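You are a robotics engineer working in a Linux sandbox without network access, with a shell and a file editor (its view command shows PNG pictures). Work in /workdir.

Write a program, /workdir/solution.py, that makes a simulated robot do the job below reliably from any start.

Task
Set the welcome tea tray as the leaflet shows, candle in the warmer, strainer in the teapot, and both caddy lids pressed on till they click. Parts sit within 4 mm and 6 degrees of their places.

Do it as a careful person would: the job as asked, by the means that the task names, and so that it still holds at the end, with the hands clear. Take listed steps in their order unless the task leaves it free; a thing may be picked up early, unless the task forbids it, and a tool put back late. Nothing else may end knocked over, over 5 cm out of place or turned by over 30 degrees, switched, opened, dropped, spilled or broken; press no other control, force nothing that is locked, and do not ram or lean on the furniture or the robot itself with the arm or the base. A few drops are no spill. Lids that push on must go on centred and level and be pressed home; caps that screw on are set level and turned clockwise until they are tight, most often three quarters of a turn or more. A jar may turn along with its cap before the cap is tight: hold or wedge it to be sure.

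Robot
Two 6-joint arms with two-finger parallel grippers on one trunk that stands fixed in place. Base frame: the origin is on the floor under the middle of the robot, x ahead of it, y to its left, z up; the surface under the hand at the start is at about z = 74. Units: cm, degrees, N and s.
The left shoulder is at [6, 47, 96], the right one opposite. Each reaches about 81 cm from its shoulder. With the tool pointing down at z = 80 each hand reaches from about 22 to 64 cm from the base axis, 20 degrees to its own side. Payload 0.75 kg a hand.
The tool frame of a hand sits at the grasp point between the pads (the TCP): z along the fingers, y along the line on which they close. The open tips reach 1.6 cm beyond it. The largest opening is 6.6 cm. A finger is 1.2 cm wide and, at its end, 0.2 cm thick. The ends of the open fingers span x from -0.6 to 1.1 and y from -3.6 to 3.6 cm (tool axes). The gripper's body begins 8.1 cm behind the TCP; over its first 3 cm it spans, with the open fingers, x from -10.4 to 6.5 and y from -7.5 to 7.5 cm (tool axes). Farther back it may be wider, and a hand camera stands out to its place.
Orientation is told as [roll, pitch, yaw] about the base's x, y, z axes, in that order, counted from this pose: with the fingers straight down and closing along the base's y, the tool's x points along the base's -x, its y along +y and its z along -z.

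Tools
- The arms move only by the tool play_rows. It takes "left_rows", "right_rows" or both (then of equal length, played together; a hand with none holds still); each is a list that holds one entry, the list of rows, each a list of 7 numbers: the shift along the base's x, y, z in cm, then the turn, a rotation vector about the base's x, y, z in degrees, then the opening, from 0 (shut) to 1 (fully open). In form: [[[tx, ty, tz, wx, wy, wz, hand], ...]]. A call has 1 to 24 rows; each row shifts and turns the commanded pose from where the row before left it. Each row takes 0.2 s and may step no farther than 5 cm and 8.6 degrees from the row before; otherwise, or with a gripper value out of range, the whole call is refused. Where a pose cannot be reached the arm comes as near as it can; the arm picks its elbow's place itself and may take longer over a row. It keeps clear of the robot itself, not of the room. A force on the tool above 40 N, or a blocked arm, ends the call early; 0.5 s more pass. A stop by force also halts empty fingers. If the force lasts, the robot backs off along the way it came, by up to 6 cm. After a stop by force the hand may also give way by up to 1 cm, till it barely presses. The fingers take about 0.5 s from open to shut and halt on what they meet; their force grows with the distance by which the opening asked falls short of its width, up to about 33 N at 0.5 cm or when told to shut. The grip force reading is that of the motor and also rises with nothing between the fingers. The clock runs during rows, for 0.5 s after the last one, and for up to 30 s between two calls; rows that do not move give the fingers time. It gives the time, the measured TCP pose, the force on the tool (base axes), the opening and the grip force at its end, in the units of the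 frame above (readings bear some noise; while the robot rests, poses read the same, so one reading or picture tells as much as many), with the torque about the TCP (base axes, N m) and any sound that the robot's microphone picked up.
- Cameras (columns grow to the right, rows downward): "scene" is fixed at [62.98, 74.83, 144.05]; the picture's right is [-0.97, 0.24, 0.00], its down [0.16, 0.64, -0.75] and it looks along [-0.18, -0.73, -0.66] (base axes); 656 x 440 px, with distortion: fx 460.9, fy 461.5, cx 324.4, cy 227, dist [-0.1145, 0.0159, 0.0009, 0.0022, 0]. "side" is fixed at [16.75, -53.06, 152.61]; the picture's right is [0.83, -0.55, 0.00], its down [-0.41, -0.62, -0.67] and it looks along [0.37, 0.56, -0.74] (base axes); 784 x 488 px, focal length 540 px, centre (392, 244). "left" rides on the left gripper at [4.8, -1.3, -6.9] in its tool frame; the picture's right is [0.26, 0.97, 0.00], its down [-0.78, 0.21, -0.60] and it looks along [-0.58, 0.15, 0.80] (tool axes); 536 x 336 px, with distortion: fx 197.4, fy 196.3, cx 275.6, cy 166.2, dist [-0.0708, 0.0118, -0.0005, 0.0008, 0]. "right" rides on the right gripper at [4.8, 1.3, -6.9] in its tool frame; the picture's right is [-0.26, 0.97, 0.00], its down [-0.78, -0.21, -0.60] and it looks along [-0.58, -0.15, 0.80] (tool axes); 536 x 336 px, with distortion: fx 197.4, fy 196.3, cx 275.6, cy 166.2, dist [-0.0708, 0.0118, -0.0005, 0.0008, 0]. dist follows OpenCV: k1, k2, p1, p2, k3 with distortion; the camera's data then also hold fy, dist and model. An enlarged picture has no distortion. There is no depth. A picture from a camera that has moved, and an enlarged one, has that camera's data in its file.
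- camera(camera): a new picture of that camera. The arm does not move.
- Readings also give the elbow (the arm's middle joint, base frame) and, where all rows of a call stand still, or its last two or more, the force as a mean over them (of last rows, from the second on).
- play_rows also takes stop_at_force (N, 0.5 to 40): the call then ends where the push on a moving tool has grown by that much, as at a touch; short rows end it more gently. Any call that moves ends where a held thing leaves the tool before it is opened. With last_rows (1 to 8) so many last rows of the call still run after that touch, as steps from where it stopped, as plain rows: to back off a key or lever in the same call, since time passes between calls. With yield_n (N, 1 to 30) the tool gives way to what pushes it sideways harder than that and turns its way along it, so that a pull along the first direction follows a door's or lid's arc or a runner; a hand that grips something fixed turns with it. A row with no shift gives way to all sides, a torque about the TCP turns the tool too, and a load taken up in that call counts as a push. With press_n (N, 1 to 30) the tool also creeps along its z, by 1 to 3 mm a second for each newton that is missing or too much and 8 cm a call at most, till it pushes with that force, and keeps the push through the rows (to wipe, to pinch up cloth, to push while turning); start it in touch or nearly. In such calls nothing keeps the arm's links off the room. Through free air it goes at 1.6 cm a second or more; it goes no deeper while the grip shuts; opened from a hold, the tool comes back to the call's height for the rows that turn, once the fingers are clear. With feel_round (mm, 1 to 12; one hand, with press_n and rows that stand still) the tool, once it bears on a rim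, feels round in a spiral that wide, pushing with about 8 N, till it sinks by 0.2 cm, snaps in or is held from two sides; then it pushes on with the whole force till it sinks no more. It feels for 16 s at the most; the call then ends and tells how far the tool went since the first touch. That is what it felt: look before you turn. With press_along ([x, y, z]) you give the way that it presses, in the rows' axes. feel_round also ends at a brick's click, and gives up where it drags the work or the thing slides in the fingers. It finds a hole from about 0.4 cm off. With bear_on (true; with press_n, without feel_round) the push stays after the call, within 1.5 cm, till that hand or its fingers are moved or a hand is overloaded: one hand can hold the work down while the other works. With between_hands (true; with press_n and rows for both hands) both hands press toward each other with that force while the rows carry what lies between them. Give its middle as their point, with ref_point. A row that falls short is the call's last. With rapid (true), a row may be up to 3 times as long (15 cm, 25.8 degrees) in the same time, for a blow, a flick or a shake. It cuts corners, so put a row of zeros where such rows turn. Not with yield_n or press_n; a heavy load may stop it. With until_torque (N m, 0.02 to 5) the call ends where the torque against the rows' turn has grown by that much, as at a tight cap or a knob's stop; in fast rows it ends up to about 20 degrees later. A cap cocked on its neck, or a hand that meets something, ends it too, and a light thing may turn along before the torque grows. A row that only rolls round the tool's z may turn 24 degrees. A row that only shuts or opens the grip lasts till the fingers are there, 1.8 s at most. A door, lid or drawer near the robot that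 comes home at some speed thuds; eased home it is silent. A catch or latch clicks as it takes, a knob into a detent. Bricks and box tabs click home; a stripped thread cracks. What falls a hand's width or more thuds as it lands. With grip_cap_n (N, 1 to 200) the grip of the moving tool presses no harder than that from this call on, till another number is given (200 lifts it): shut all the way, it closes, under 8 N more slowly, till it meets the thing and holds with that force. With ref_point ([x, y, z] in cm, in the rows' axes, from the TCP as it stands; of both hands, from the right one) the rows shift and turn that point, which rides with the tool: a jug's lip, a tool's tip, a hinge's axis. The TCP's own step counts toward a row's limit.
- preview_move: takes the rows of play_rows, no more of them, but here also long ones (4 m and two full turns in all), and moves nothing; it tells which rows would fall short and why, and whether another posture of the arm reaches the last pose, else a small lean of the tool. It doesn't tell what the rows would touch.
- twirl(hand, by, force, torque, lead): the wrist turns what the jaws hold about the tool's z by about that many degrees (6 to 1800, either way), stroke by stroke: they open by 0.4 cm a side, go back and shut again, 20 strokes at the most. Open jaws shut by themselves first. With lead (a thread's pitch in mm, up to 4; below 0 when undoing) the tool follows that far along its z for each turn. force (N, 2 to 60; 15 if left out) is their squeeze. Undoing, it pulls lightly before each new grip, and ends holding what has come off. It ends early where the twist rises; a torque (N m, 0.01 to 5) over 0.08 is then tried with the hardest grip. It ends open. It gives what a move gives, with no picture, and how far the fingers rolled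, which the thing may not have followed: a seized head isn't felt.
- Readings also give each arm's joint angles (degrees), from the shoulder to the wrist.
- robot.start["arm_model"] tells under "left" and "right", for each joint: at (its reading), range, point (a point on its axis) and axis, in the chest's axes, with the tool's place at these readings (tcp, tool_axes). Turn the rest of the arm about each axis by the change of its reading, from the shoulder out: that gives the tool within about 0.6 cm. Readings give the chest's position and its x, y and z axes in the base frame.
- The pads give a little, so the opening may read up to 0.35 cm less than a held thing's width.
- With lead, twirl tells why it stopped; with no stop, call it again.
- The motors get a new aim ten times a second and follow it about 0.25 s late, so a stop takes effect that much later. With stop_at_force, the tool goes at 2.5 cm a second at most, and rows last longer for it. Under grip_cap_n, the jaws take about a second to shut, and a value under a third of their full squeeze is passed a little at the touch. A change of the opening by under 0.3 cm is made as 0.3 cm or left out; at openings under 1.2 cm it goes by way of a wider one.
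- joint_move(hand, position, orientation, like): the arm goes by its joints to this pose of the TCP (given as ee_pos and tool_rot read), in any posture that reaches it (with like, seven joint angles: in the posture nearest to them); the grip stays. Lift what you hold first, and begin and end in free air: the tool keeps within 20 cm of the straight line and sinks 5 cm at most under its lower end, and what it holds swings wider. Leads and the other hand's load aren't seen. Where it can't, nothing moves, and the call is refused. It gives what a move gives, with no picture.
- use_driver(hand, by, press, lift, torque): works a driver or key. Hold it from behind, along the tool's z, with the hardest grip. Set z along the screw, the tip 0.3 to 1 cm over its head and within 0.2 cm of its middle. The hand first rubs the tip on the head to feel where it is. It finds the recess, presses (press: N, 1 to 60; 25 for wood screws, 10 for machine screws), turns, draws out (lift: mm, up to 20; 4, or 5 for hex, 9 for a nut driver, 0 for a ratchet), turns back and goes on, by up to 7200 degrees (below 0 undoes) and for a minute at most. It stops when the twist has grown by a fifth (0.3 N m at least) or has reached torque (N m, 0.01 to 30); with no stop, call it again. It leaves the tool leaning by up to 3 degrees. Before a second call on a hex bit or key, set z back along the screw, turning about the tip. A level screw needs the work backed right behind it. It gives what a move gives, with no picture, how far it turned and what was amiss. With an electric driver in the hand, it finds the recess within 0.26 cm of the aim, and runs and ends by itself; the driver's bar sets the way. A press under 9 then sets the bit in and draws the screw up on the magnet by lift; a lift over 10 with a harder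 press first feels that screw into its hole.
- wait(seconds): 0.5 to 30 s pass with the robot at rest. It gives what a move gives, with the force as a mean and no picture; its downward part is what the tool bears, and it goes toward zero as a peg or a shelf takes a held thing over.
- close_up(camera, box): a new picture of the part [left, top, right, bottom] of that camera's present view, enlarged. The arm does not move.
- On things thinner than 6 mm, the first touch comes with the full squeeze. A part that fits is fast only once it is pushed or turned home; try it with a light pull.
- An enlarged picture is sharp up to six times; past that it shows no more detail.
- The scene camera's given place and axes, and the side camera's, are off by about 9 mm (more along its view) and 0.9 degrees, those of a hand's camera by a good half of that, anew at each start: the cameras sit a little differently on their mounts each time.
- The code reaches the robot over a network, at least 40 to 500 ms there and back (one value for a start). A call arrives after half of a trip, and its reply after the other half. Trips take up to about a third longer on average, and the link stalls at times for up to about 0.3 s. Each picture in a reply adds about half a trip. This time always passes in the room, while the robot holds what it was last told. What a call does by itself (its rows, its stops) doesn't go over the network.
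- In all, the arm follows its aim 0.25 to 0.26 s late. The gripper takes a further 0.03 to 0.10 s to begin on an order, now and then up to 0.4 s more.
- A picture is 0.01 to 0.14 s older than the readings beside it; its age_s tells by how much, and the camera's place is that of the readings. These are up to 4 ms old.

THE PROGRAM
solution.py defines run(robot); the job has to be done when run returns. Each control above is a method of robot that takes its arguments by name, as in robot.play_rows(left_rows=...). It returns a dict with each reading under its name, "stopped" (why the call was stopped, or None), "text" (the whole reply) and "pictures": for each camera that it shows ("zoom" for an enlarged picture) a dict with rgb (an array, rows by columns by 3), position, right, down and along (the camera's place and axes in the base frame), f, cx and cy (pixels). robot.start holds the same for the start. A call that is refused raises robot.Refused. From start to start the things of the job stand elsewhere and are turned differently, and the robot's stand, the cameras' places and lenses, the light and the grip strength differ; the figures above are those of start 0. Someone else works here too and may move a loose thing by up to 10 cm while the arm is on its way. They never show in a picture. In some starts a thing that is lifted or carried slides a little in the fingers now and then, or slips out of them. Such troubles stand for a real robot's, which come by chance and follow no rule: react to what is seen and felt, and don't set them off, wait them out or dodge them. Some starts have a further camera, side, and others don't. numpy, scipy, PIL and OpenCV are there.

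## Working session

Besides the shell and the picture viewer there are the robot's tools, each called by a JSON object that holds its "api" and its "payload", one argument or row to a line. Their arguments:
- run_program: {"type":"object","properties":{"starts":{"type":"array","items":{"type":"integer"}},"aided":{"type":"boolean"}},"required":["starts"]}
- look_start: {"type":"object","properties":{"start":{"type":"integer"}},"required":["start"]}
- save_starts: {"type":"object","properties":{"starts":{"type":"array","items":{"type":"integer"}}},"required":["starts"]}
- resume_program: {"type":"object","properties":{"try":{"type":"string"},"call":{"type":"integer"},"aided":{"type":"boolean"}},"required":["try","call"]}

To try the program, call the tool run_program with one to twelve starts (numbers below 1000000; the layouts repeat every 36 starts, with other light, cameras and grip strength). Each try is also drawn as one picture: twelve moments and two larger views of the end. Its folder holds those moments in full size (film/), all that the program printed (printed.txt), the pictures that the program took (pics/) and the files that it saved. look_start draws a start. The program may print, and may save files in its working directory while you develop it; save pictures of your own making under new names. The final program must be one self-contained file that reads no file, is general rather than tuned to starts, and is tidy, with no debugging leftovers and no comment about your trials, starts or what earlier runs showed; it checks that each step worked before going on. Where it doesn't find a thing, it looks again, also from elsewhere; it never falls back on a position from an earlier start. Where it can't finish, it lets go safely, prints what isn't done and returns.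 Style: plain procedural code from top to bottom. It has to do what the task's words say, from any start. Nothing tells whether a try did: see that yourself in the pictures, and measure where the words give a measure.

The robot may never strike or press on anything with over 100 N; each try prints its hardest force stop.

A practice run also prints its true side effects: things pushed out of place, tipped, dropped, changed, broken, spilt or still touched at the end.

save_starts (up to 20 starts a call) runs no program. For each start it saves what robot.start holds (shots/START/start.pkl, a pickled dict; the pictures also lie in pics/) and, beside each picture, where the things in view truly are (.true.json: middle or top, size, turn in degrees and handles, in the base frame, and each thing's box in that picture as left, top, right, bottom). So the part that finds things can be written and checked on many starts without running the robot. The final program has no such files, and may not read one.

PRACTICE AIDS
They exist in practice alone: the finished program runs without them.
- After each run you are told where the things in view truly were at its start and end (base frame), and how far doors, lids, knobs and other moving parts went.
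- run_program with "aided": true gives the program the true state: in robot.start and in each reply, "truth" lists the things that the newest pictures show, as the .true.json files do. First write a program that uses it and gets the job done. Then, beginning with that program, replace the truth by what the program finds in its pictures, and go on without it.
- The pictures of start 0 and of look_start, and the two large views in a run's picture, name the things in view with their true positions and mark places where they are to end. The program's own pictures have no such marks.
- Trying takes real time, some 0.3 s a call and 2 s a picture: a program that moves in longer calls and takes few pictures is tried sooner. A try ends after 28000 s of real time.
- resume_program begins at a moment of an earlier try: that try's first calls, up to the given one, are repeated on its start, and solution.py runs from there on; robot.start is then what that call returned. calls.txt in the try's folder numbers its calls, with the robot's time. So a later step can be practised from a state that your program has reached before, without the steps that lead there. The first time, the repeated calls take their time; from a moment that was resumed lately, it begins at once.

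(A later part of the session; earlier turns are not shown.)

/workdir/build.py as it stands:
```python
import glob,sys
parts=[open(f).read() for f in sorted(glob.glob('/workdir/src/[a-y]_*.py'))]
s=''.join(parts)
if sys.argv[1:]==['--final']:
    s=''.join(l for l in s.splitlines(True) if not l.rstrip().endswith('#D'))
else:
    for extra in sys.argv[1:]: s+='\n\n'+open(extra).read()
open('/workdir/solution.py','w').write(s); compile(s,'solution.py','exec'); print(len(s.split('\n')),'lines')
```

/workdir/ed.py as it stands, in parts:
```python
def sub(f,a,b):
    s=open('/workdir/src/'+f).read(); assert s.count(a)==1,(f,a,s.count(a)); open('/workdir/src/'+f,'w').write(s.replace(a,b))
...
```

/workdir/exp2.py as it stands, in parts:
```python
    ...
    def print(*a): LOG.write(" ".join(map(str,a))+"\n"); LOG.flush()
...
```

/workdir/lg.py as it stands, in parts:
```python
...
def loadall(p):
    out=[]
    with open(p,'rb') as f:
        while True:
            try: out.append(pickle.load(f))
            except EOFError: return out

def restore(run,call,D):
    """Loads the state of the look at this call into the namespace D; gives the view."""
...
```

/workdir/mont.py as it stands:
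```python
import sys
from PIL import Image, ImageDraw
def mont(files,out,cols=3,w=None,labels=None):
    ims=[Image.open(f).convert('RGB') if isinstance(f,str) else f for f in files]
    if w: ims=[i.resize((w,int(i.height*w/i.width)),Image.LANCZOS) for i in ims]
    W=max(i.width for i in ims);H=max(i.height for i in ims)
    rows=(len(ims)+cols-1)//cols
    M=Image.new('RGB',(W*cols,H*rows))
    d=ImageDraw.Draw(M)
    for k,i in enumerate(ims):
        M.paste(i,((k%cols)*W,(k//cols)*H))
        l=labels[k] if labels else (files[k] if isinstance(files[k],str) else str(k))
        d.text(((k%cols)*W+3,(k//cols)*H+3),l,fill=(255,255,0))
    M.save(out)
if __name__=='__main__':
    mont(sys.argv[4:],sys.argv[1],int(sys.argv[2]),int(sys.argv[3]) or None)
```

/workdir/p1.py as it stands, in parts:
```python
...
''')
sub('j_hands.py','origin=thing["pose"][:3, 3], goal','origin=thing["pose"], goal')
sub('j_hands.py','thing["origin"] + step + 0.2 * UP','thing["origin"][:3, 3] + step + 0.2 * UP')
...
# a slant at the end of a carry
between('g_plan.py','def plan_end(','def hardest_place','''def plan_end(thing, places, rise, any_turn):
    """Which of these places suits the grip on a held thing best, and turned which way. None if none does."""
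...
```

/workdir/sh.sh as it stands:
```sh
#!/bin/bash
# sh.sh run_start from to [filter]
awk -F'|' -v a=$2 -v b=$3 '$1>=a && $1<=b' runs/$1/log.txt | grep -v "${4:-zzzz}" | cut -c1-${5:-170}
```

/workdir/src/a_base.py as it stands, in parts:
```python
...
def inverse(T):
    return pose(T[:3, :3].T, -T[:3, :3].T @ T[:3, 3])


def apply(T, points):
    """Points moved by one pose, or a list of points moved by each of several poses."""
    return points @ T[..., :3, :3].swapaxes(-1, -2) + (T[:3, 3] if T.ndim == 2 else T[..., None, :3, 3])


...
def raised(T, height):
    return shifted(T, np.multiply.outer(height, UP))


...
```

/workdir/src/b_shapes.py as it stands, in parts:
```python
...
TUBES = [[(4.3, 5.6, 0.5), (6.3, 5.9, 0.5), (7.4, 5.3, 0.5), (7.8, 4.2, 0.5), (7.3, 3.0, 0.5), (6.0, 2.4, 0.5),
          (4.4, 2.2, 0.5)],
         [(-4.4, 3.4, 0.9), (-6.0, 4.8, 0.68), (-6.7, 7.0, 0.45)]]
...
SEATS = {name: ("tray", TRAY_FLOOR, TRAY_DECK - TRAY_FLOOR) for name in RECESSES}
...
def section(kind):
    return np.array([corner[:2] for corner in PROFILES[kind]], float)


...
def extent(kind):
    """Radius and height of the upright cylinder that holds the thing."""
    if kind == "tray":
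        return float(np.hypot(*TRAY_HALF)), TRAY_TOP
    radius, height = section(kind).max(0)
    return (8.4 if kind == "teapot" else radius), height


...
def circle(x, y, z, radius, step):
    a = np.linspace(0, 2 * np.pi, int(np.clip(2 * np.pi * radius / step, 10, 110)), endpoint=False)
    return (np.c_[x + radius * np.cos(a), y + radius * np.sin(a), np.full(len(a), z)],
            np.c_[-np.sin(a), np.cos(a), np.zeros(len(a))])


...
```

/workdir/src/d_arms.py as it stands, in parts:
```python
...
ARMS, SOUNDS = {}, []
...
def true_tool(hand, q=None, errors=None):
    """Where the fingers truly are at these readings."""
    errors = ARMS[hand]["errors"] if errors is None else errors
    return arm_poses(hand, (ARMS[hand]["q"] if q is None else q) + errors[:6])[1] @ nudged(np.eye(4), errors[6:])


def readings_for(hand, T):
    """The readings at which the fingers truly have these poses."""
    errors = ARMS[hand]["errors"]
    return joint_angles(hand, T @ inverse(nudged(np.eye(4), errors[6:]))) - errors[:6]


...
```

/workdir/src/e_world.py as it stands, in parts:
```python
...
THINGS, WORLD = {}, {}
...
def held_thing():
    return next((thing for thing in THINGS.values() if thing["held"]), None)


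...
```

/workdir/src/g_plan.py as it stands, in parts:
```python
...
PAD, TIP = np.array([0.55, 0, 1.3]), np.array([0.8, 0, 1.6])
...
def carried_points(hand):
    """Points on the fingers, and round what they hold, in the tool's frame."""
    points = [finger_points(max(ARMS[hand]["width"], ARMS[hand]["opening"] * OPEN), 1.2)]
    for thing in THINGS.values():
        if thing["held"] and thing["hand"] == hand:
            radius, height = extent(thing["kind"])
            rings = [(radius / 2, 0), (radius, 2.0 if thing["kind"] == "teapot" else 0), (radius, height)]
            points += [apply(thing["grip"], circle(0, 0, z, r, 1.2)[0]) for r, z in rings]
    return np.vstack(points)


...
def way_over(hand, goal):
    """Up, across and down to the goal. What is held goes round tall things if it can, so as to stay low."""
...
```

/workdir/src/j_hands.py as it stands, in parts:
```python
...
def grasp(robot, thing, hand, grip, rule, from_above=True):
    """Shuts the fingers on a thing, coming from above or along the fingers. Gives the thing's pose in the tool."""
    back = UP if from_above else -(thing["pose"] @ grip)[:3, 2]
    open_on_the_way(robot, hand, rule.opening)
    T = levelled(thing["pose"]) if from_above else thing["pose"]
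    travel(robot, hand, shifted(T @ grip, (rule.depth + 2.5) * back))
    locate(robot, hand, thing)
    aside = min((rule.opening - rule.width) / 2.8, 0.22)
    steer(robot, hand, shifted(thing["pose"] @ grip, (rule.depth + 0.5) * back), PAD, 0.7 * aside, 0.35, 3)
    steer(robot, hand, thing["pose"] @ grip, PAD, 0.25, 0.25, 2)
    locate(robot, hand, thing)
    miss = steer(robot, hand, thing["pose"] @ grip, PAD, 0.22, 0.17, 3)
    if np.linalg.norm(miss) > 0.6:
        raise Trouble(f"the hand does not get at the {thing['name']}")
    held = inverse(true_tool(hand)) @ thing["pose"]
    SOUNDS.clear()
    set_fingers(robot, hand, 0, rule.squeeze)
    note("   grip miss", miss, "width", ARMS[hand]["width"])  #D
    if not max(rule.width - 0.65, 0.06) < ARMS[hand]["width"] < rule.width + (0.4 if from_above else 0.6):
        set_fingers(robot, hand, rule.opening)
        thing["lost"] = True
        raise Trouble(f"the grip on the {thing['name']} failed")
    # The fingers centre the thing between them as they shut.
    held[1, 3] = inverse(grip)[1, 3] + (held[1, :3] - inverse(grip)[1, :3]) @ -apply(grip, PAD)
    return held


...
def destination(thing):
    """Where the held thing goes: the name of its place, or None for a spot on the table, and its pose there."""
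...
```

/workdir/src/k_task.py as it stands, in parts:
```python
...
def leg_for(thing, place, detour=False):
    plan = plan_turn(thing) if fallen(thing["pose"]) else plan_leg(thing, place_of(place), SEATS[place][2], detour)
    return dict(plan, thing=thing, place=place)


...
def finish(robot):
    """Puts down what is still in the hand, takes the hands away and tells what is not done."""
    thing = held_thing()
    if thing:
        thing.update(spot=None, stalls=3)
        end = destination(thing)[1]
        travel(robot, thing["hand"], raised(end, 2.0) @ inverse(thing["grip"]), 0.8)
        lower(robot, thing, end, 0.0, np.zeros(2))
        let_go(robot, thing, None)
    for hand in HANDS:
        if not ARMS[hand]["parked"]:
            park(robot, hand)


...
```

```bash
cd /workdir && ./sh.sh 022_start267 38 67 'locate\|sprang' 110; echo; ./sh.sh 022_start284 258 283 'locate\|sprang' 110; echo;  ./sh.sh 022_start258 330 385 'locate\|sprang' 130
```

```text
39|   in hand 0.67 [-0.38  0.13  0.13 -0.79  0.04 -2.21]
41|   in hand 0.69 [-0.01 -0.00  0.01  0.01 -0.17 -0.03]
46|   lower from [ 0.15 -0.06  1.71] to -0.15 left [ 0.15 -0.08  0.59]
47|   in hand 0.70 [ 0.01 -0.01 -0.04  0.33 -0.06  0.02]
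47|   down? [ 0.14 -0.01  0.69] highest 0.70 lean 0.2
51|   lower from [ 0.05 -0.04  1.66] to -0.15 left [ 0.22 -0.07  0.63]
52|   in hand 0.70 [ 0.01 -0.03 -0.04  0.63 -0.16  0.07]
52|   down? [ 0.14 -0.01  0.70] highest 0.77 lean 1.0
57|   lower from [ 0.02 -0.04  1.07] to -0.15 left [ 0.17 -0.09  0.83]
58|   in hand 0.71 [-0.04  0.04  0.06 -0.77 -0.22 -0.10]
58|   down? [0.18 0.04 0.77] highest 0.86 lean 1.1
59|  set down warmer warmer [58.25 11.62 74.81] lean 0
61|   in hand 0.69 [-0.00 -0.00  0.02 -0.01 -0.01 -0.01]
63|   in hand 0.67 [-0.00  0.00  0.01 -0.05 -0.02 -0.00]
66|   lower from [0.07 0.02 1.11] to -0.15 left [ 0.09 -0.13 -0.01]
67|   in hand 0.69 [-0.02  0.00  0.00 -0.05 -0.26 -0.02]
67|   down? [-0.07 -0.07  0.00] highest 0.09 lean 1.1

258|  set down green caddy green caddy [ 55.59 -14.97  74.73] lean 0
260|   in hand 0.78 [-0.09 -0.08 -0.13  0.43  0.07 -0.18]
262|   in hand 0.82 [-0.01  0.01 -0.01 -0.13 -0.16  0.03]
264|   lower from [-0.00 -0.05  1.16] to -0.15 left [0.13 0.09 0.84]
265|   in hand 0.81 [ 0.02  0.00 -0.01 -0.00  0.23  0.00]
265|   down? [0.11 0.05 0.83] highest 0.83 lean 0.0
267|   lower from [0.07 0.01 0.98] to -0.15 left [0.22 0.17 0.87]
268|   in hand 0.81 [ 0.19 -0.00 -0.07  0.06  2.64 -0.03]
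268|   down? [ 0.10 -0.00  0.90] highest 1.03 lean 3.4
274|   lower from [-0.10 -0.03  0.91] to -0.15 left [0.14 0.06 0.72]
275|   in hand 0.83 [ 0.09 -0.00 -0.03  0.01  1.26  0.00]
275|   down? [ 0.06 -0.05  0.75] highest 0.80 lean 1.2
276|  set down green caddy green caddy [ 55.53 -14.97  74.74] lean 0
278|   in hand 0.77 [ 0.01 -0.02  0.03  0.19  0.32 -0.07]
280|   in hand 0.78 [ 0.01  0.01 -0.00 -0.04  0.03  0.02]
282|   lower from [0.04 0.03 1.33] to -0.15 left [-0.05  0.06  0.04]
283|   in hand 0.80 [-0.01 -0.02 -0.01  0.19 -0.11 -0.06]
283|   down? [-0.07 -0.07  0.07] highest 0.14 lean 1.7

330|   grip miss [ 0.02 -0.00 -0.14] width 3.16
331|  set down milk 2 milk 1 [50.07 17.21 74.74] lean 0
333|   in hand 0.82 [-0.09  0.03 -0.14 -0.14 -0.08  0.04]
335|   in hand 0.82 [-0.01  0.00 -0.00 -0.15 -0.07  0.03]
337|   lower from [-0.01  0.07  1.15] to -0.15 left [ 0.03  0.00 -0.10]
338|   in hand 0.55 [  0.02   0.05  -0.69  -1.75 -10.13   0.40]
338|   down? [-0.09  0.19  0.61] highest 0.86 lean 10.5
339|  set down milk 2 milk 1 [50.07 17.23 74.73] lean 0
341|   in hand 0.80 [-0.33 -0.04  0.28  1.35 -4.74 -0.09]
343|   in hand 0.77 [-0.02  0.00  0.03  0.03 -0.40  0.01]
348|   lower from [ 0.08 -0.07  1.23] to -0.15 left [ 0.10 -0.04  0.26]
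349|   lower from [ 0.08 -0.07  1.23] to -0.45 left [ 0.14 -0.06  0.25]
350|   in hand 0.76 [ 0.14  0.04 -0.07 -1.26  2.83 -0.09]
350|   down? [-0.06  0.04  0.38] highest 0.46 lean 3.4
356|   lower from [-0.20  0.10  1.06] to -0.15 left [0.01 0.03 0.35]
357|   lower from [-0.20  0.10  1.06] to -0.45 left [ 0.08 -0.02  0.37]
358|   in hand 0.74 [ 0.21 -0.01 -0.10 -0.75  4.69 -0.05]
358|   down? [-0.02  0.11  0.47] highest 0.58 lean 5.0
361|   lower from [-0.02  0.07  1.09] to -0.15 left [ 0.09 -0.04  0.44]
362|   lower from [-0.02  0.07  1.09] to -0.45 left [ 0.13 -0.12  0.44]
363|   in hand 0.80 [-0.03 -0.04  0.09  1.81  1.90 -0.25]
363|   down? [ 0.06 -0.03  0.38] highest 0.45 lean 3.0
364|  set down milk 2 milk 1 [50.03 17.26 74.72] lean 0
366|   in hand 0.84 [ 0.07  0.00 -0.02  0.08  2.35 -0.02]
368|   in hand 0.81 [-0.01 -0.00  0.00  0.22 -0.15 -0.02]
369|   lower from [0.01 0.03 1.63] to -0.15 left [ 0.22 -0.18  0.35]
370|   lower from [0.01 0.03 1.63] to -0.45 left [ 0.23 -0.18  0.34]
371|   in hand 0.58 [ 0.44 -0.01 -0.01  0.46  1.11 -0.11]
371|   down? [-0.12  0.06  0.30] highest 0.33 lean 1.7
376|   let go level 0.42 [-0.20  0.29 -0.00] askew 0.77 [ 0.06 -0.09  0.35] lean 11.2 turn 0.0
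376|   seat milk 1 lost True
376|find milk 2 left [49.95 17.34 75.00]
378|   recognise level 0.50 [49.82 17.51 75.00] lean 2 True
378|   recognise askew 0.68 [49.93 17.46 75.09] lean 6
378|   recognise askew 0.71 [49.76 17.56 75.43] lean 3
378|   recognise askew 0.43 [61.54  5.53 76.93] lean 82
378|   recognise askew 0.54 [55.78 17.27 76.83] lean 72
378|   recognise askew 0.53 [60.44 20.15 76.93] lean 89
378|   recognise askew 0.37 [55.88 19.40 76.46] lean 76
378|   recognise askew 0.42 [65.06  5.01 77.04] lean 74
378|   recognise askew 0.52 [49.88 17.53 78.59] lean 174
380|   recognise level 0.62 [49.67 17.61 75.01] lean 2 True
380|   recognise askew 0.79 [50.12 17.60 74.80] lean 7
380|   recognise askew 0.73 [49.94 17.69 75.24] lean 4
380|milk 2 -> milk 1 left cost 1.8 tilt 12 spot False
```

```bash
cd /workdir && cat > bias.py <<'E'
import re,sys,glob,collections,numpy as np
np.set_printoptions(precision=2,suppress=True,linewidth=200)
num=lambda s:[float(x) for x in re.findall(r'-?\d+\.\d+',s)]
R=[]
for f in sorted(sum([glob.glob(f'runs/{r}_*/log.txt') for r in sys.argv[1:]],[])):
    L=[l.split('|',1)[1] for l in open(f) if re.match(r'\d+\|',l)]
    for i,t in enumerate(L):
        m=re.match(r'(.+) -> (.+) (left|right) cost (\S+) tilt (\d+)',t)
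        if m: name,hand,n,tilt=m[1],m[3],0,int(m[5]); kind='caddy' if 'caddy' in name or name in('green','red') else name.split()[0]
        if t.startswith('  set down'): end=None if 'None' in t else np.array(num(t)[:3]); first=None
        if 'lower from' in t and end is not None:
            v=num(t); first=first or v
        if 'down?' in t and end is not None:
            o=end[:2]-(6,47 if hand=='left' else -47); d=np.linalg.norm(o); o/=d; s=np.array([-o[1],o[0]])*(1 if hand=='left' else -1)
            ok='sprang' in L[i+1]; w=num(t); B=np.array([o,s])
            R.append((kind,n,ok,d,tilt,*(B@first[:2]),*(B@first[4:6]),*(B@w[:2]),first[2])); n+=1; first=None
for k in ('warmer','candle','ring','teapot','strainer','lid','caddy','cap','cup','milk'):
    A=np.array([r[1:] for r in R if r[0]==k and r[1]==0],float); ok=A[:,1]>0
    print('%-9s'%k,'first tries %d ok %d'%(len(A),ok.sum()),'| ok: from',A[ok,4:6].mean(0),'left',A[ok,6:8].mean(0),'seen',A[ok,8:10].mean(0),'| bad: from',A[~ok,4:6].mean(0),'left',A[~ok,6:8].mean(0),'seen',A[~ok,8:10].mean(0),'sd',A[~ok,8:10].std(0))
A=np.array([r[1:] for r in R if r[0] in('warmer','candle','ring','teapot','caddy','cup')],float)
for lo,hi in ((-1,-.2),(-.2,-.15),(-.15,-.1),(-.1,-.05),(-.05,0),(0,.05),(.05,.1),(.1,1)):
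    s=(A[:,4]>=lo)&(A[:,4]<hi); print('start outward',lo,hi,s.sum(),'ok %.2f'%A[s,1].mean())
for lo,hi in ((-1,-.1),(-.1,-.05),(-.05,0),(0,.05),(.05,.1),(.1,1)):
    s=(A[:,5]>=lo)&(A[:,5]<hi); print('start side',lo,hi,s.sum(),'ok %.2f'%A[s,1].mean())
for lo,hi in ((0,50),(50,55),(55,60),(60,63),(63,66),(66,80)):
    s=(A[:,2]>=lo)&(A[:,2]<hi)&(A[:,0]==0); print('reach',lo,hi,s.sum(),'ok %.2f'%A[s,1].mean(),'drift',(A[s,6:8]-A[s,4:6]).mean(0))
for n in range(6): s=A[:,0]==n; print('attempt',n,s.sum(),'ok %.2f'%A[s,1].mean())
E
python3 bias.py 018 019 020 021 022 2>/dev/null
```

```text
warmer    first tries 51 ok 32 | ok: from [ 0.05 -0.  ] left [ 0.05 -0.01] seen [-0.01 -0.02] | bad: from [0.   0.01] left [ 0.21 -0.03] seen [ 0.21 -0.01] sd [0.15 0.07]
candle    first tries 50 ok 24 | ok: from [-0.02 -0.01] left [0.06 0.03] seen [-0.03  0.01] | bad: from [-0.03  0.01] left [0.19 0.03] seen [0.14 0.03] sd [0.1  0.06]
ring      first tries 50 ok 32 | ok: from [ 0.01 -0.  ] left [ 0.11 -0.01] seen [ 0.03 -0.03] | bad: from [-0.02 -0.03] left [ 0.21 -0.  ] seen [0.19 0.01] sd [0.14 0.12]
teapot    first tries 48 ok 34 | ok: from [-0.08  0.  ] left [0.1  0.03] seen [0.02 0.02] | bad: from [-0.04 -0.01] left [0.27 0.01] seen [0.2 0. ] sd [0.21 0.09]
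strainer  first tries 51 ok 39 | ok: from [-0.01  0.  ] left [0.04 0.01] seen [0.01 0.02] | bad: from [-0.04 -0.03] left [ 0.08 -0.  ] seen [-0.01  0.  ] sd [0.2  0.08]
lid       first tries 50 ok 39 | ok: from [-0.01  0.  ] left [0.06 0.01] seen [0.   0.01] | bad: from [-0.02  0.02] left [0.1  0.02] seen [0.07 0.03] sd [0.05 0.07]
caddy     first tries 104 ok 64 | ok: from [ 0.   -0.01] left [ 0.05 -0.  ] seen [-0.07 -0.03] | bad: from [-0.01  0.02] left [0.36 0.02] seen [0.15 0.  ] sd [0.18 0.08]
cap       first tries 95 ok 79 | ok: from [ 0.02 -0.  ] left [0.04 0.  ] seen [ 0.09 -0.01] | bad: from [-0.03  0.01] left [ 0.16 -0.  ] seen [ 0.1  -0.01] sd [0.11 0.03]
cup       first tries 95 ok 75 | ok: from [-0.01 -0.01] left [ 0.07 -0.01] seen [-0.02 -0.02] | bad: from [ 0.   -0.01] left [0.22 0.02] seen [0.07 0.05] sd [0.19 0.12]
milk      first tries 98 ok 81 | ok: from [ 0.03 -0.01] left [ 0.06 -0.03] seen [-0.03 -0.03] | bad: from [-0.01  0.01] left [ 0.14 -0.  ] seen [-0.01 -0.02] sd [0.12 0.09]
start outward -1 -0.2 46 ok 0.43
start outward -0.2 -0.15 27 ok 0.44
start outward -0.15 -0.1 38 ok 0.39
start outward -0.1 -0.05 76 ok 0.57
start outward -0.05 0 161 ok 0.61
start outward 0 0.05 154 ok 0.53
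start outward 0.05 0.1 62 ok 0.45
start outward 0.1 1 99 ok 0.58
start side -1 -0.1 36 ok 0.53
start side -0.1 -0.05 89 ok 0.61
start side -0.05 0 215 ok 0.54
start side 0 0.05 196 ok 0.52
start side 0.05 0.1 90 ok 0.59
start side 0.1 1 37 ok 0.35
reach 0 50 3 ok 0.67 drift [0.19 0.06]
reach 50 55 13 ok 0.92 drift [ 0.1  -0.02]
reach 55 60 62 ok 0.77 drift [ 0.12 -0.01]
reach 60 63 91 ok 0.69 drift [0.14 0.  ]
reach 63 66 125 ok 0.59 drift [ 0.12 -0.  ]
reach 66 80 104 ok 0.60 drift [0.2  0.02]
attempt 0 398 ok 0.66
attempt 1 112 ok 0.47
attempt 2 55 ok 0.31
attempt 3 36 ok 0.42
attempt 4 18 ok 0.22
attempt 5 14 ok 0.21
```

```bash
cd /workdir && export OMP_NUM_THREADS=1 && cat > e4.py <<'E'
from ed import *
sub('g_plan.py','''    for thing in THINGS.values():
        if thing["held"] and thing["hand"] == hand:
            radius, height = extent(thing["kind"])
            rings = [(radius / 2, 0), (radius, 2.0 if thing["kind"] == "teapot" else 0), (radius, height)]
            points += [apply(thing["grip"], circle(0, 0, z, r, 1.2)[0]) for r, z in rings]
    return np.vstack(points)
''','''    thing = held_thing()
    if thing and thing["hand"] == hand:
        radius, height = extent(thing["kind"])
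        rings = [(0, 0, radius / 2), (0, 0, radius), (0, height, radius)]
        if thing["kind"] == "teapot":
            rings = [(0, z, r) for r, z in section("teapot")[1:11:2]] + [(x, z - r, r) for x, z, r in sum(TUBES, [])]
        points += [apply(thing["grip"], circle(x, 0, z, r, 1.2)[0]) for x, z, r in rings]
    return np.vstack(points)
''')
E
cat ed.py; cat > t_low.py <<'E'
# heights of the teapot's carries, planned from the state of earlier runs
from dev import *
import dev,re; from lg import *
D=vars(dev)
for f in sorted(glob.glob('runs/02[12]_*/log.txt'))[::int(sys.argv[1])]:
    run=f.split('/')[1]; L=[l.rstrip().split('|',1) for l in open(f) if re.match(r'\d+\|',l)]
    i=next(i for i,(c,t) in enumerate(L) if t.startswith('  set down teapot')); c=int(L[i][0])
    look=max(s['call'] for s in loadall('runs/%s/snaps.pkl'%run) if s['call']<c)
    restore(run,look,D); t=THINGS['teapot']; leg=leg_for(t,'teapot'); h=leg['hand']
    ARMS[h].update(q=readings_for(h,raised(t['pose']@leg['grip'],2.0)),width=5.9,opening=0)
    t.update(rule=leg['rule'],grip=inverse(leg['grip']),held=True,hand=h,seat=None,goal='teapot',spot=leg['spot'],stalls=0)
    place,end=destination(t); rise=SEATS[place][2] if place else 0
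    W=true_tool(h,np.array(way_over(h,raised(end,rise+2)@inverse(t['grip']))))@t['grip']
    print(run[4:],place,np.round(W[:,2,3]-74).astype(int))
E
python3 t_low.py 3; python3 e4.py; echo; python3 t_low.py 3; python3 t_low.py 1 | grep None
```

```text
def sub(f,a,b):
    s=open('/workdir/src/'+f).read(); assert s.count(a)==1,(f,a,s.count(a)); open('/workdir/src/'+f,'w').write(s.replace(a,b))
def between(f,a,b,new):
    s=open('/workdir/src/'+f).read(); i=s.index(a); j=s.index(b,i) if b else len(s); open('/workdir/src/'+f,'w').write(s[:i]+new+s[j:])
start216 teapot [ 3  5  6  7  8 10 10 11 11 11 11 11 11 10  9  8  9  9  9 10  9  9  9  9  9  9  9  9  9  8  8]
start220 teapot [ 3  5  6  8  9  9 10 10 10 10 10 10 10 10 10 10 10 10 10 10 10 10 10 10 10  9  9  8  8]
start229 teapot [ 3  5  6  8  9 10 10 10 10 10 10 10  9  9  9  9  9  9 10 10 10 10  9  9  9  9  8  8  8]
start236 teapot [ 3  5  6  8  9  9 10 10 10 10 10 10 10  9  8  8  9  9  9  9  9  9  9  9  9  9  8]
start253 teapot [ 3  5  6  8  9  9  9 10 10 10 10 10  9  9  8  9  9  9  9  9  9  9  9  9  9  8  8  8]
start265 teapot [ 3  5  6  8  9  9 10 10 10 10 10 10  9  9  9  9  9  9 10 10 10 10  9  9  9  9  8  8  8]
start273 teapot [ 3  5  6  7  9  9  9 10 10 10 10 10 10 10 10 10 10 10 10 10 10 10 10 10 10 10  9  9  8  8]
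start282 None [ 3  5  6  8  9  9  9 10 10 10 10 10 10  9  7  6  6  6  6  6  6  5  5  4  3  2  2  2]

start216 teapot [2 3 3 3 3 3 4 4 5 5 6 7 8 8 9 9 9 9 9 9 9 9 9 9 8 8]
start220 teapot [2 2 3 3 3 3 4 4 4 5 6 7 7 8 9 9 9 9 9 9 9 9 9 8 8]
start229 teapot [3 3 3 3 3 3 3 4 4 5 5 6 6 7 8 9 9 9 9 9 9 9 9 9 8]
start236 teapot [2 2 2 2 3 3 3 3 4 5 6 7 8 9 9 9 9 9 9 9 9 8 8]
start253 teapot [2 2 2 3 3 4 5 5 5 6 7 8 9 9 9 9 9 9 9 9 9 8 8 8]
start265 teapot [3 3 3 3 3 3 4 4 4 5 5 6 6 7 8 9 9 9 9 9 9 9 9 9 8]
start273 teapot [2 2 3 3 3 3 3 3 4 4 5 5 6 7 7 8 9 9 9 9 9 9 9 9 8 8]
start282 None [2 2 2 3 3 3 3 3 3 3 3 3 3 3 3 3 3 3 3 3 3 2 2 2]
start228 None [3 3 3 3 3 3 3 3 3 3 3 3 3 3 3 3 3 2 2 2]
start234 None [2 2 2 2 3 3 3 3 3 3 3 3 3 3 3 3 3 3 2 2 2 2]
start263 None [2 2 2 2 2 2 2 2 2 2 2 2 2 2 2 2 2 2 2 2]
start280 None [2 2 2 2 3 3 3 3 3 3 3 3 3 3 3 3 3 3 3 3 3 3 3 3 3 3 2 2 2]
start282 None [2 2 2 3 3 3 3 3 3 3 3 3 3 3 3 3 3 3 3 3 3 2 2 2]
start284 None [2 2 3 3 3 3 3 3 3 3 3 3 3 3 3 3 3 3 3 3 3 2 2 2]
start285 None [2 2 2 3 3 3 3 3 3 3 3 3 3 3 3 3 3 3 3 3 3 2 2 2]
```

```bash
cd /workdir && ./sh.sh 022_start278 108 141 'zzz' 140; grep -l "let go level 0.36" runs/022_*/log.txt; grep -B12 -A22 "let go level 0.36" runs/022_*/log.txt -h | cut -c1-140
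```

```text
113|   locate 0.78 [-0.00 -0.00  0.01 -0.03 -0.02 -0.04]
117|   grip miss [0.01 0.04 0.54] width 0.0
118|TROUBLE the grip on the teapot failed
120|find teapot left [59.04 24.84 74.02]
122|   recognise level 0.71 [56.69 25.40 74.02] lean 0 False
122|   recognise askew 0.57 [57.83 25.01 73.81] lean 10
122|   recognise level 0.70 [56.68 25.40 74.00] lean 0 False
122|   recognise askew 0.71 [56.73 25.46 74.00] lean 1
122|   recognise askew 0.67 [56.12 25.23 74.45] lean 3
122|   recognise level 0.61 [56.69 25.39 74.02] lean 0 False
122|   recognise askew 0.65 [57.75 25.52 73.52] lean 6
122|teapot -> teapot left cost 2.9 tilt 18 spot False
124|   locate 0.76 [-0.00 -0.00  0.01 -0.02  0.01  0.09]
128|   locate 0.78 [-0.00 -0.00  0.00 -0.03 -0.00  0.14]
129|   grip miss [-0.07 -0.10  0.02] width 5.86
130|  set down teapot teapot [54.26  8.57 79.12] lean 0
133|   in hand 0.73 [ 0.00 -0.03  0.18  0.61 -0.41 -0.09]
135|   in hand 0.74 [-0.02 -0.00  0.02 -0.01 -0.13 -0.28]
138|   lower from [ 0.08 -0.00  1.30] to -0.15 left [ 0.22 -0.20  0.07]
139|   in hand 0.73 [-0.03 -0.00  0.02  0.07 -0.18 -0.06]
139|   down? [ 0.20 -0.15  0.06] highest 0.11 lean 0.9
140|   sprang [-0.02 -0.05  0.05] 5
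runs/022_start265/log.txt
95|teapot -> teapot left cost 3.8 tilt 24 spot False
97|   locate 0.78 [-0.00 -0.00 -0.00 -0.02  0.01 -0.29]
101|   locate 0.75 [-0.00 -0.00 -0.00 -0.03  0.03 -0.52]
102|   grip miss [ 0.04 -0.07 -0.07] width 5.86
103|  set down teapot teapot [55.73  9.91 79.13] lean 0
106|   in hand 0.72 [-0.33  0.03  0.60 -0.23 -4.12 -0.28]
108|   in hand 0.69 [-0.01 -0.02  0.01  0.15 -0.02 -0.07]
113|   lower from [-0.26  0.23  0.88] to -0.15 left [0.17 0.02 0.37]
114|   lower from [-0.26  0.23  0.88] to -0.45 left [0.13 0.04 0.16]
115|   in hand 0.71 [-0.09 -0.02  0.03  0.11 -0.74 -0.22]
115|   down? [0.24 0.07 0.18] highest 0.20 lean 0.3
116|   sprang [ 0.04 -0.05  0.01] 5
118|   let go level 0.36 [ 0.24 -0.17  0.05] askew 0.71 [ 0.67 -0.15  0.37] lean 0.6 turn -1.0
118|   seat teapot lost True
118|find teapot left [55.93  9.98 79.29]
120|   recognise level 0.76 [55.59 10.06 79.28] lean 0 True
120|   recognise askew 0.77 [55.70  9.97 79.15] lean 0
120|   recognise askew 0.65 [55.69  9.98 79.14] lean 0
120|strainer -> strainer left cost 2.3 tilt 18 spot False
122|   locate 0.81 [-0.00  0.00  0.01  0.01  0.01 -0.00]
126|   locate 0.85 [-0.00  0.00  0.00  0.03  0.02  0.00]
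128|   grip miss [ 0.10  0.05 -0.04] width 4.75
129|  set down strainer strainer [55.63 10.00 82.53] lean 0
131|   in hand 0.82 [ 0.13  0.01 -0.01  0.12  0.59 -0.08]
133|   in hand 0.82 [ 0.01  0.00 -0.01 -0.07  0.08  0.02]
135|   lower from [-0.04 -0.06  4.12] to 3.10 left [ 0.26 -0.15  3.55]
136|   lower from [-0.04 -0.06  4.12] to -0.15 left [ 0.19 -0.08 -0.04]
137|   in hand 0.75 [ 0.04  0.01 -0.01 -0.06  0.65  0.02]
137|   down? [-0.03  0.06 -0.00] highest 0.00 lean 0.1
138|   sprang [0.06 0.06 0.05] 5
140|   let go level 0.75 [ 0.00  0.05 -0.02] askew 0.75 [-0.00  0.04 -0.02] lean 0.2 turn 0.0
140|   seat strainer lost False
142|   top view [-0.08  0.09 -0.00] (0.8955532312393188, 262) (0.7670809030532837, 71)
142|lid -> lid left cost 4.3 tilt 24 spot False
144|   locate 0.81 [-0.00  0.00  0.01  0.01 -0.02  0.00]
```

```bash
cd /workdir && export OMP_NUM_THREADS=1 && ./sh.sh 022_start278 104 113 'zzz' 140; cat > t_278.py <<'E'
from dev import *
import dev; from lg import *
D=vars(dev); run='022_start278'
restore(run,113,D); t=THINGS['teapot']; h='left'
for m in loadall('runs/%s/moves.pkl'%run):
    if 107<=m['call']<=117:
        r=m['r']; q=np.delete(r['left_joint angles'],2); T=inverse(t['pose'])@true_tool(h,q)
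        print(m['call'],'pad',apply(T,PAD),'q',q,'q-aim',q-m['aims'][h],'F',r['left_contact_force'],r['left_width'])
print(ARMS[h]['sag'])
E
python3 t_278.py; cat runs/0{18,19,20,21,22}_*/log.txt | grep "grip miss" | python3 -c "
import sys,re,numpy as np
A=np.array([[float(x) for x in re.findall(r'-?\d+\.\d+',l)] for l in sys.stdin]); print(len(A),np.percentile(A[:,2],[0,1,5,50,95,99,100])); print(A[A[:,2]>0.22]); print(A[np.hypot(A[:,0],A[:,1])>0.25])"
```

```text
105|   let go level 0.74 [ 0.05 -0.17  0.10] askew 0.77 [ 0.05 -0.18  0.13] lean 0.8 turn 0.0
105|   seat ring lost False
105|teapot -> teapot left cost 3.2 tilt 21 spot False
107|   locate 0.75 [-0.00 -0.00  0.01 -0.02  0.01 -0.06]
113|   locate 0.78 [-0.00 -0.00  0.01 -0.03 -0.02 -0.04]
108 pad [-0.17  0.17  8.14] q [ 15.4  54.5  47.7  22.   81.  -96.6] q-aim [-0.12  0.94  0.25 -0.19  0.12  0.41] F [-9.1, 2.2, 0.5] 6.6
109 pad [-0.18 -0.17  8.36] q [ 15.3  54.8  46.7  22.   81.2 -96.6] q-aim [ 0.28  1.12  0.37 -0.19  0.32  0.41] F [-15.3, 4.5, 0.9] 6.6
110 pad [-0.09 -0.24  8.3 ] q [ 15.2  54.8  46.8  22.   81.  -96.9] q-aim [ 0.24  1.11 -0.49 -0.19  0.12  0.11] F [-1.1, -0.2, 2.3] 6.6
111 pad [-0.02 -0.36  7.81] q [ 15.1  55.6  46.2  22.   81.  -96.9] q-aim [ 0.12  0.51  0.22 -0.19  0.12  0.11] F [-3.8, 1.3, 6.7] 6.6
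112 pad [-0.06 -0.24  7.84] q [ 15.1  55.6  46.2  22.2  81.3 -96.9] q-aim [-0.31  0.21 -0.79  0.01  0.42  0.11] F [1.1, 0.2, 10.6] 6.59
114 pad [-0.01 -0.31  7.84] q [ 15.   55.5  46.4  22.3  81.  -96.8] q-aim [-0.43 -0.14 -0.7   0.11  0.12  0.21] F [-3.2, 1.5, 11.3] 6.59
115 pad [-0.06 -0.25  7.77] q [ 15.   55.5  46.6  22.5  80.9 -96.8] q-aim [-0.48 -0.43 -0.81  0.31  0.02  0.21] F [4.0, 0.5, 13.6] 6.6
116 pad [ 0.05 -0.02  7.78] q [ 14.9  55.   47.6  22.7  80.7 -96.9] q-aim [-0.6  -1.21 -0.06  0.51 -0.18  0.11] F [0.2, 1.9, 16.7] 6.6
117 pad [-0.15 -0.26  7.79] q [ 15.   55.1  47.4  22.8  80.1 -97.3] q-aim [-0.5  -1.11 -0.26  0.61 -0.78 -0.29] F [11.1, -1.3, 15.7] 0.0
[-0.11  1.1  -0.2  -0.    0.15  0.14]
869 [-0.55   -0.17   -0.14    0.      0.15    0.2432  0.54  ]
[[ 0.17  0.16  0.31  0.57]
 [ 0.15 -0.03  0.3   1.45]
 [ 0.13 -0.24  0.52  3.22]
 [ 0.13 -0.16  0.25  0.58]
 [ 0.13  0.07  0.25  0.57]
 [ 0.14  0.16  0.25  0.58]
 [-0.02  0.3   0.42  3.65]
 [ 0.09 -0.18  0.24  0.57]
 [ 0.01  0.04  0.54  0.  ]
 [ 0.07 -0.16  0.25  0.58]]
[[-0.11  0.24 -0.21  4.76]
 [ 0.13 -0.24  0.52  3.22]
 [-0.02  0.3   0.42  3.65]]
```

```bash
cd /workdir && export OMP_NUM_THREADS=1 && python3 - <<'E'
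from ed import *
sub('j_hands.py','PAD, 0.7 * aside, 0.35, 3)','PAD, 0.7 * aside, 0.35, 6)')
sub('j_hands.py','    if np.linalg.norm(miss) > 0.6:\n','    if np.linalg.norm(miss) > 0.6 or miss[2] > 0.7 * rule.depth:\n')
E
python3 build.py devtail.py; cat t_mock.py | head -50; timeout 500 python3 t_mock.py 30 2>&1 | tail -5 | cut -c1-300
```

```text
2402 lines
# kinematic mock: runs the whole control flow without pictures
from dev import *
import dev,copy
from t_job import setup
D=vars(dev)
class Mock:
    class Refused(Exception): pass
    def __init__(s): s.cmd={}; s.w={h:6.6 for h in HANDS}; s.n=0; s.t=0; s.q={}
    def reply(s,**x):
        r={'stopped':None,'text':''}; s.n+=1
        for h in s.cmd:
            aim=joint_angles(h,s.cmd[h])+SAG
            s.q[h]=np.clip(s.q.get(h,aim),aim-STICK,aim+STICK); q=s.q[h]; T=arm_poses(h,q)[1]
            r.update({h+'_ee_pos':T[:3,3].tolist(),h+'_tool_rot':Rotation.from_matrix(T[:3,:3]@DOWN).as_euler('xyz',degrees=True).tolist(),h+'_width':s.w[h],h+'_joint angles':np.insert(q,2,0).tolist(),h+'_contact_force':[0,0,0]})
        r.update(x); return r
    def joint_move(s,hand,position,orientation,like):
        s.cmd[hand]=pose(Rotation.from_euler('xyz',orientation,degrees=True).as_matrix()@DOWN,position); return s.reply()
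    def wait(s,seconds): return s.reply()
    def play_rows(s,**k):
        import inspect as I
        for h in HANDS:
            if h+'_rows' in k:
                rows=k[h+'_rows'][0]; assert len(rows)<=24
                for r in rows:
                    assert np.linalg.norm(r[:3])<=5 and np.linalg.norm(r[3:6])<=8.6,r
                    s.cmd[h]=nudged(s.cmd[h],np.array(r[:6]))
                s.t+=.5+.2*len(rows)
                s.w[h]=max(rows[-1][6]*6.6,s.target.width-.1 if s.target and rows[-1][6]==0 else 0)
        if any(f.function=='press_home' for f in I.stack()[:4]) and I.stack()[2].function=='aim_through' and I.stack()[3].function=='press_home': return s.reply(heard='snap')
        return s.reply()
R=Mock(); R.target=None
def survey(robot):
    keep={h:dict(a) for h,a in ARMS.items()}; setup(S); ARMS.update(keep)
    for h in HANDS: ARMS[h]['mount']=pose(np.array([[.26,.97,0],[-.78,.21,-.6],[-.58,.15,.8]]).T,(4.8,-1.3,-6.9))
    return True
def look(robot,hand): return {'hand':hand,'q':ARMS[hand]['q'],'found':{},'pose':None}
_grasp=D['grasp']
def grasp(robot,thing,*a): R.target=a[2]; return _grasp(robot,thing,*a)
def recognise_tray(view): THINGS['tray']['lost']=False; return True
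_way=D['way_over']; W=[]
def way_over(hand,goal):
    w=_way(hand,goal); q=np.array([ARMS[hand]['q']]+list(w)); T=true_tool(hand,q); t=held_thing()
    fine=true_tool(hand,np.vstack([np.linspace(a,b,4) for a,b in zip(q,q[1:])]))
    g=np.minimum(room(apply(fine,carried_points(hand)),standing()).min(1),body_room(hand,fine,standing()))
    W.append((t['name'] if t else None,(T@t['grip'])[:,:3,3] if t else T[:,:3,3],g[4:-4].min() if len(g)>8 else 9,abs(np.diff(q,axis=0)).max(),q[:,2].min(),np.linalg.norm(difference(T[-1],goal)[:3])))
    return w
D.update(DEV={'last':{'left_contact_force':0,'right_contact_force':0}},fit_edges=lambda *a:0,is_hidden=lambda v,t:False,survey=survey,look=look,observe=lambda v,*a:{},try_pose=lambda v,t,T,d,n=0:(.8,T),grasp=grasp,recognise_tray=recognise_tray,way_over=way_over)
OFF_CENTRE.update(strainer=-1,lid=-1)
for S in map(int,sys.argv[1:]):
    LOG.clear(); R.__init__(); t0=time.process_time(); D['run'](R); print(S,R.n,'calls %.0f s'%R.t,'cpu %.0f'%(time.process_time()-t0),[l for l in LOG if 'TROUBLE' in l or 'press' in l or 'END' in l])
cup 2 gap 1.9 dq 4 elbow 53 miss 0.0 2 2 3 3 3 3 3 3 3 5 5 5 5 5 5 5 5 5 5 5 5 5 5 4 4
cup 1 gap 1.9 dq 3 elbow 64 miss 0.0 2 2 3 3 3 3 3 3 3 3 3 3 3 3 3 3 3 5 5 5 5 5 5 5 5 5 4 4
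milk 2 gap 1.9 dq 2 elbow 56 miss 0.0 2 3 4 5 5 5 5 5 5 5 5 5 5 5 4 4
milk 1 gap 0.9 dq 6 elbow 40 miss 0.0 2 3 3 2 2 2 2 2 2 2 3 3 3 3 3 3 2 3 4 4 4 5 6 7 9 10 9 7 6 5 4
   min gap held 0.9 empty 2.0 dq 7 mean height 5.1
```

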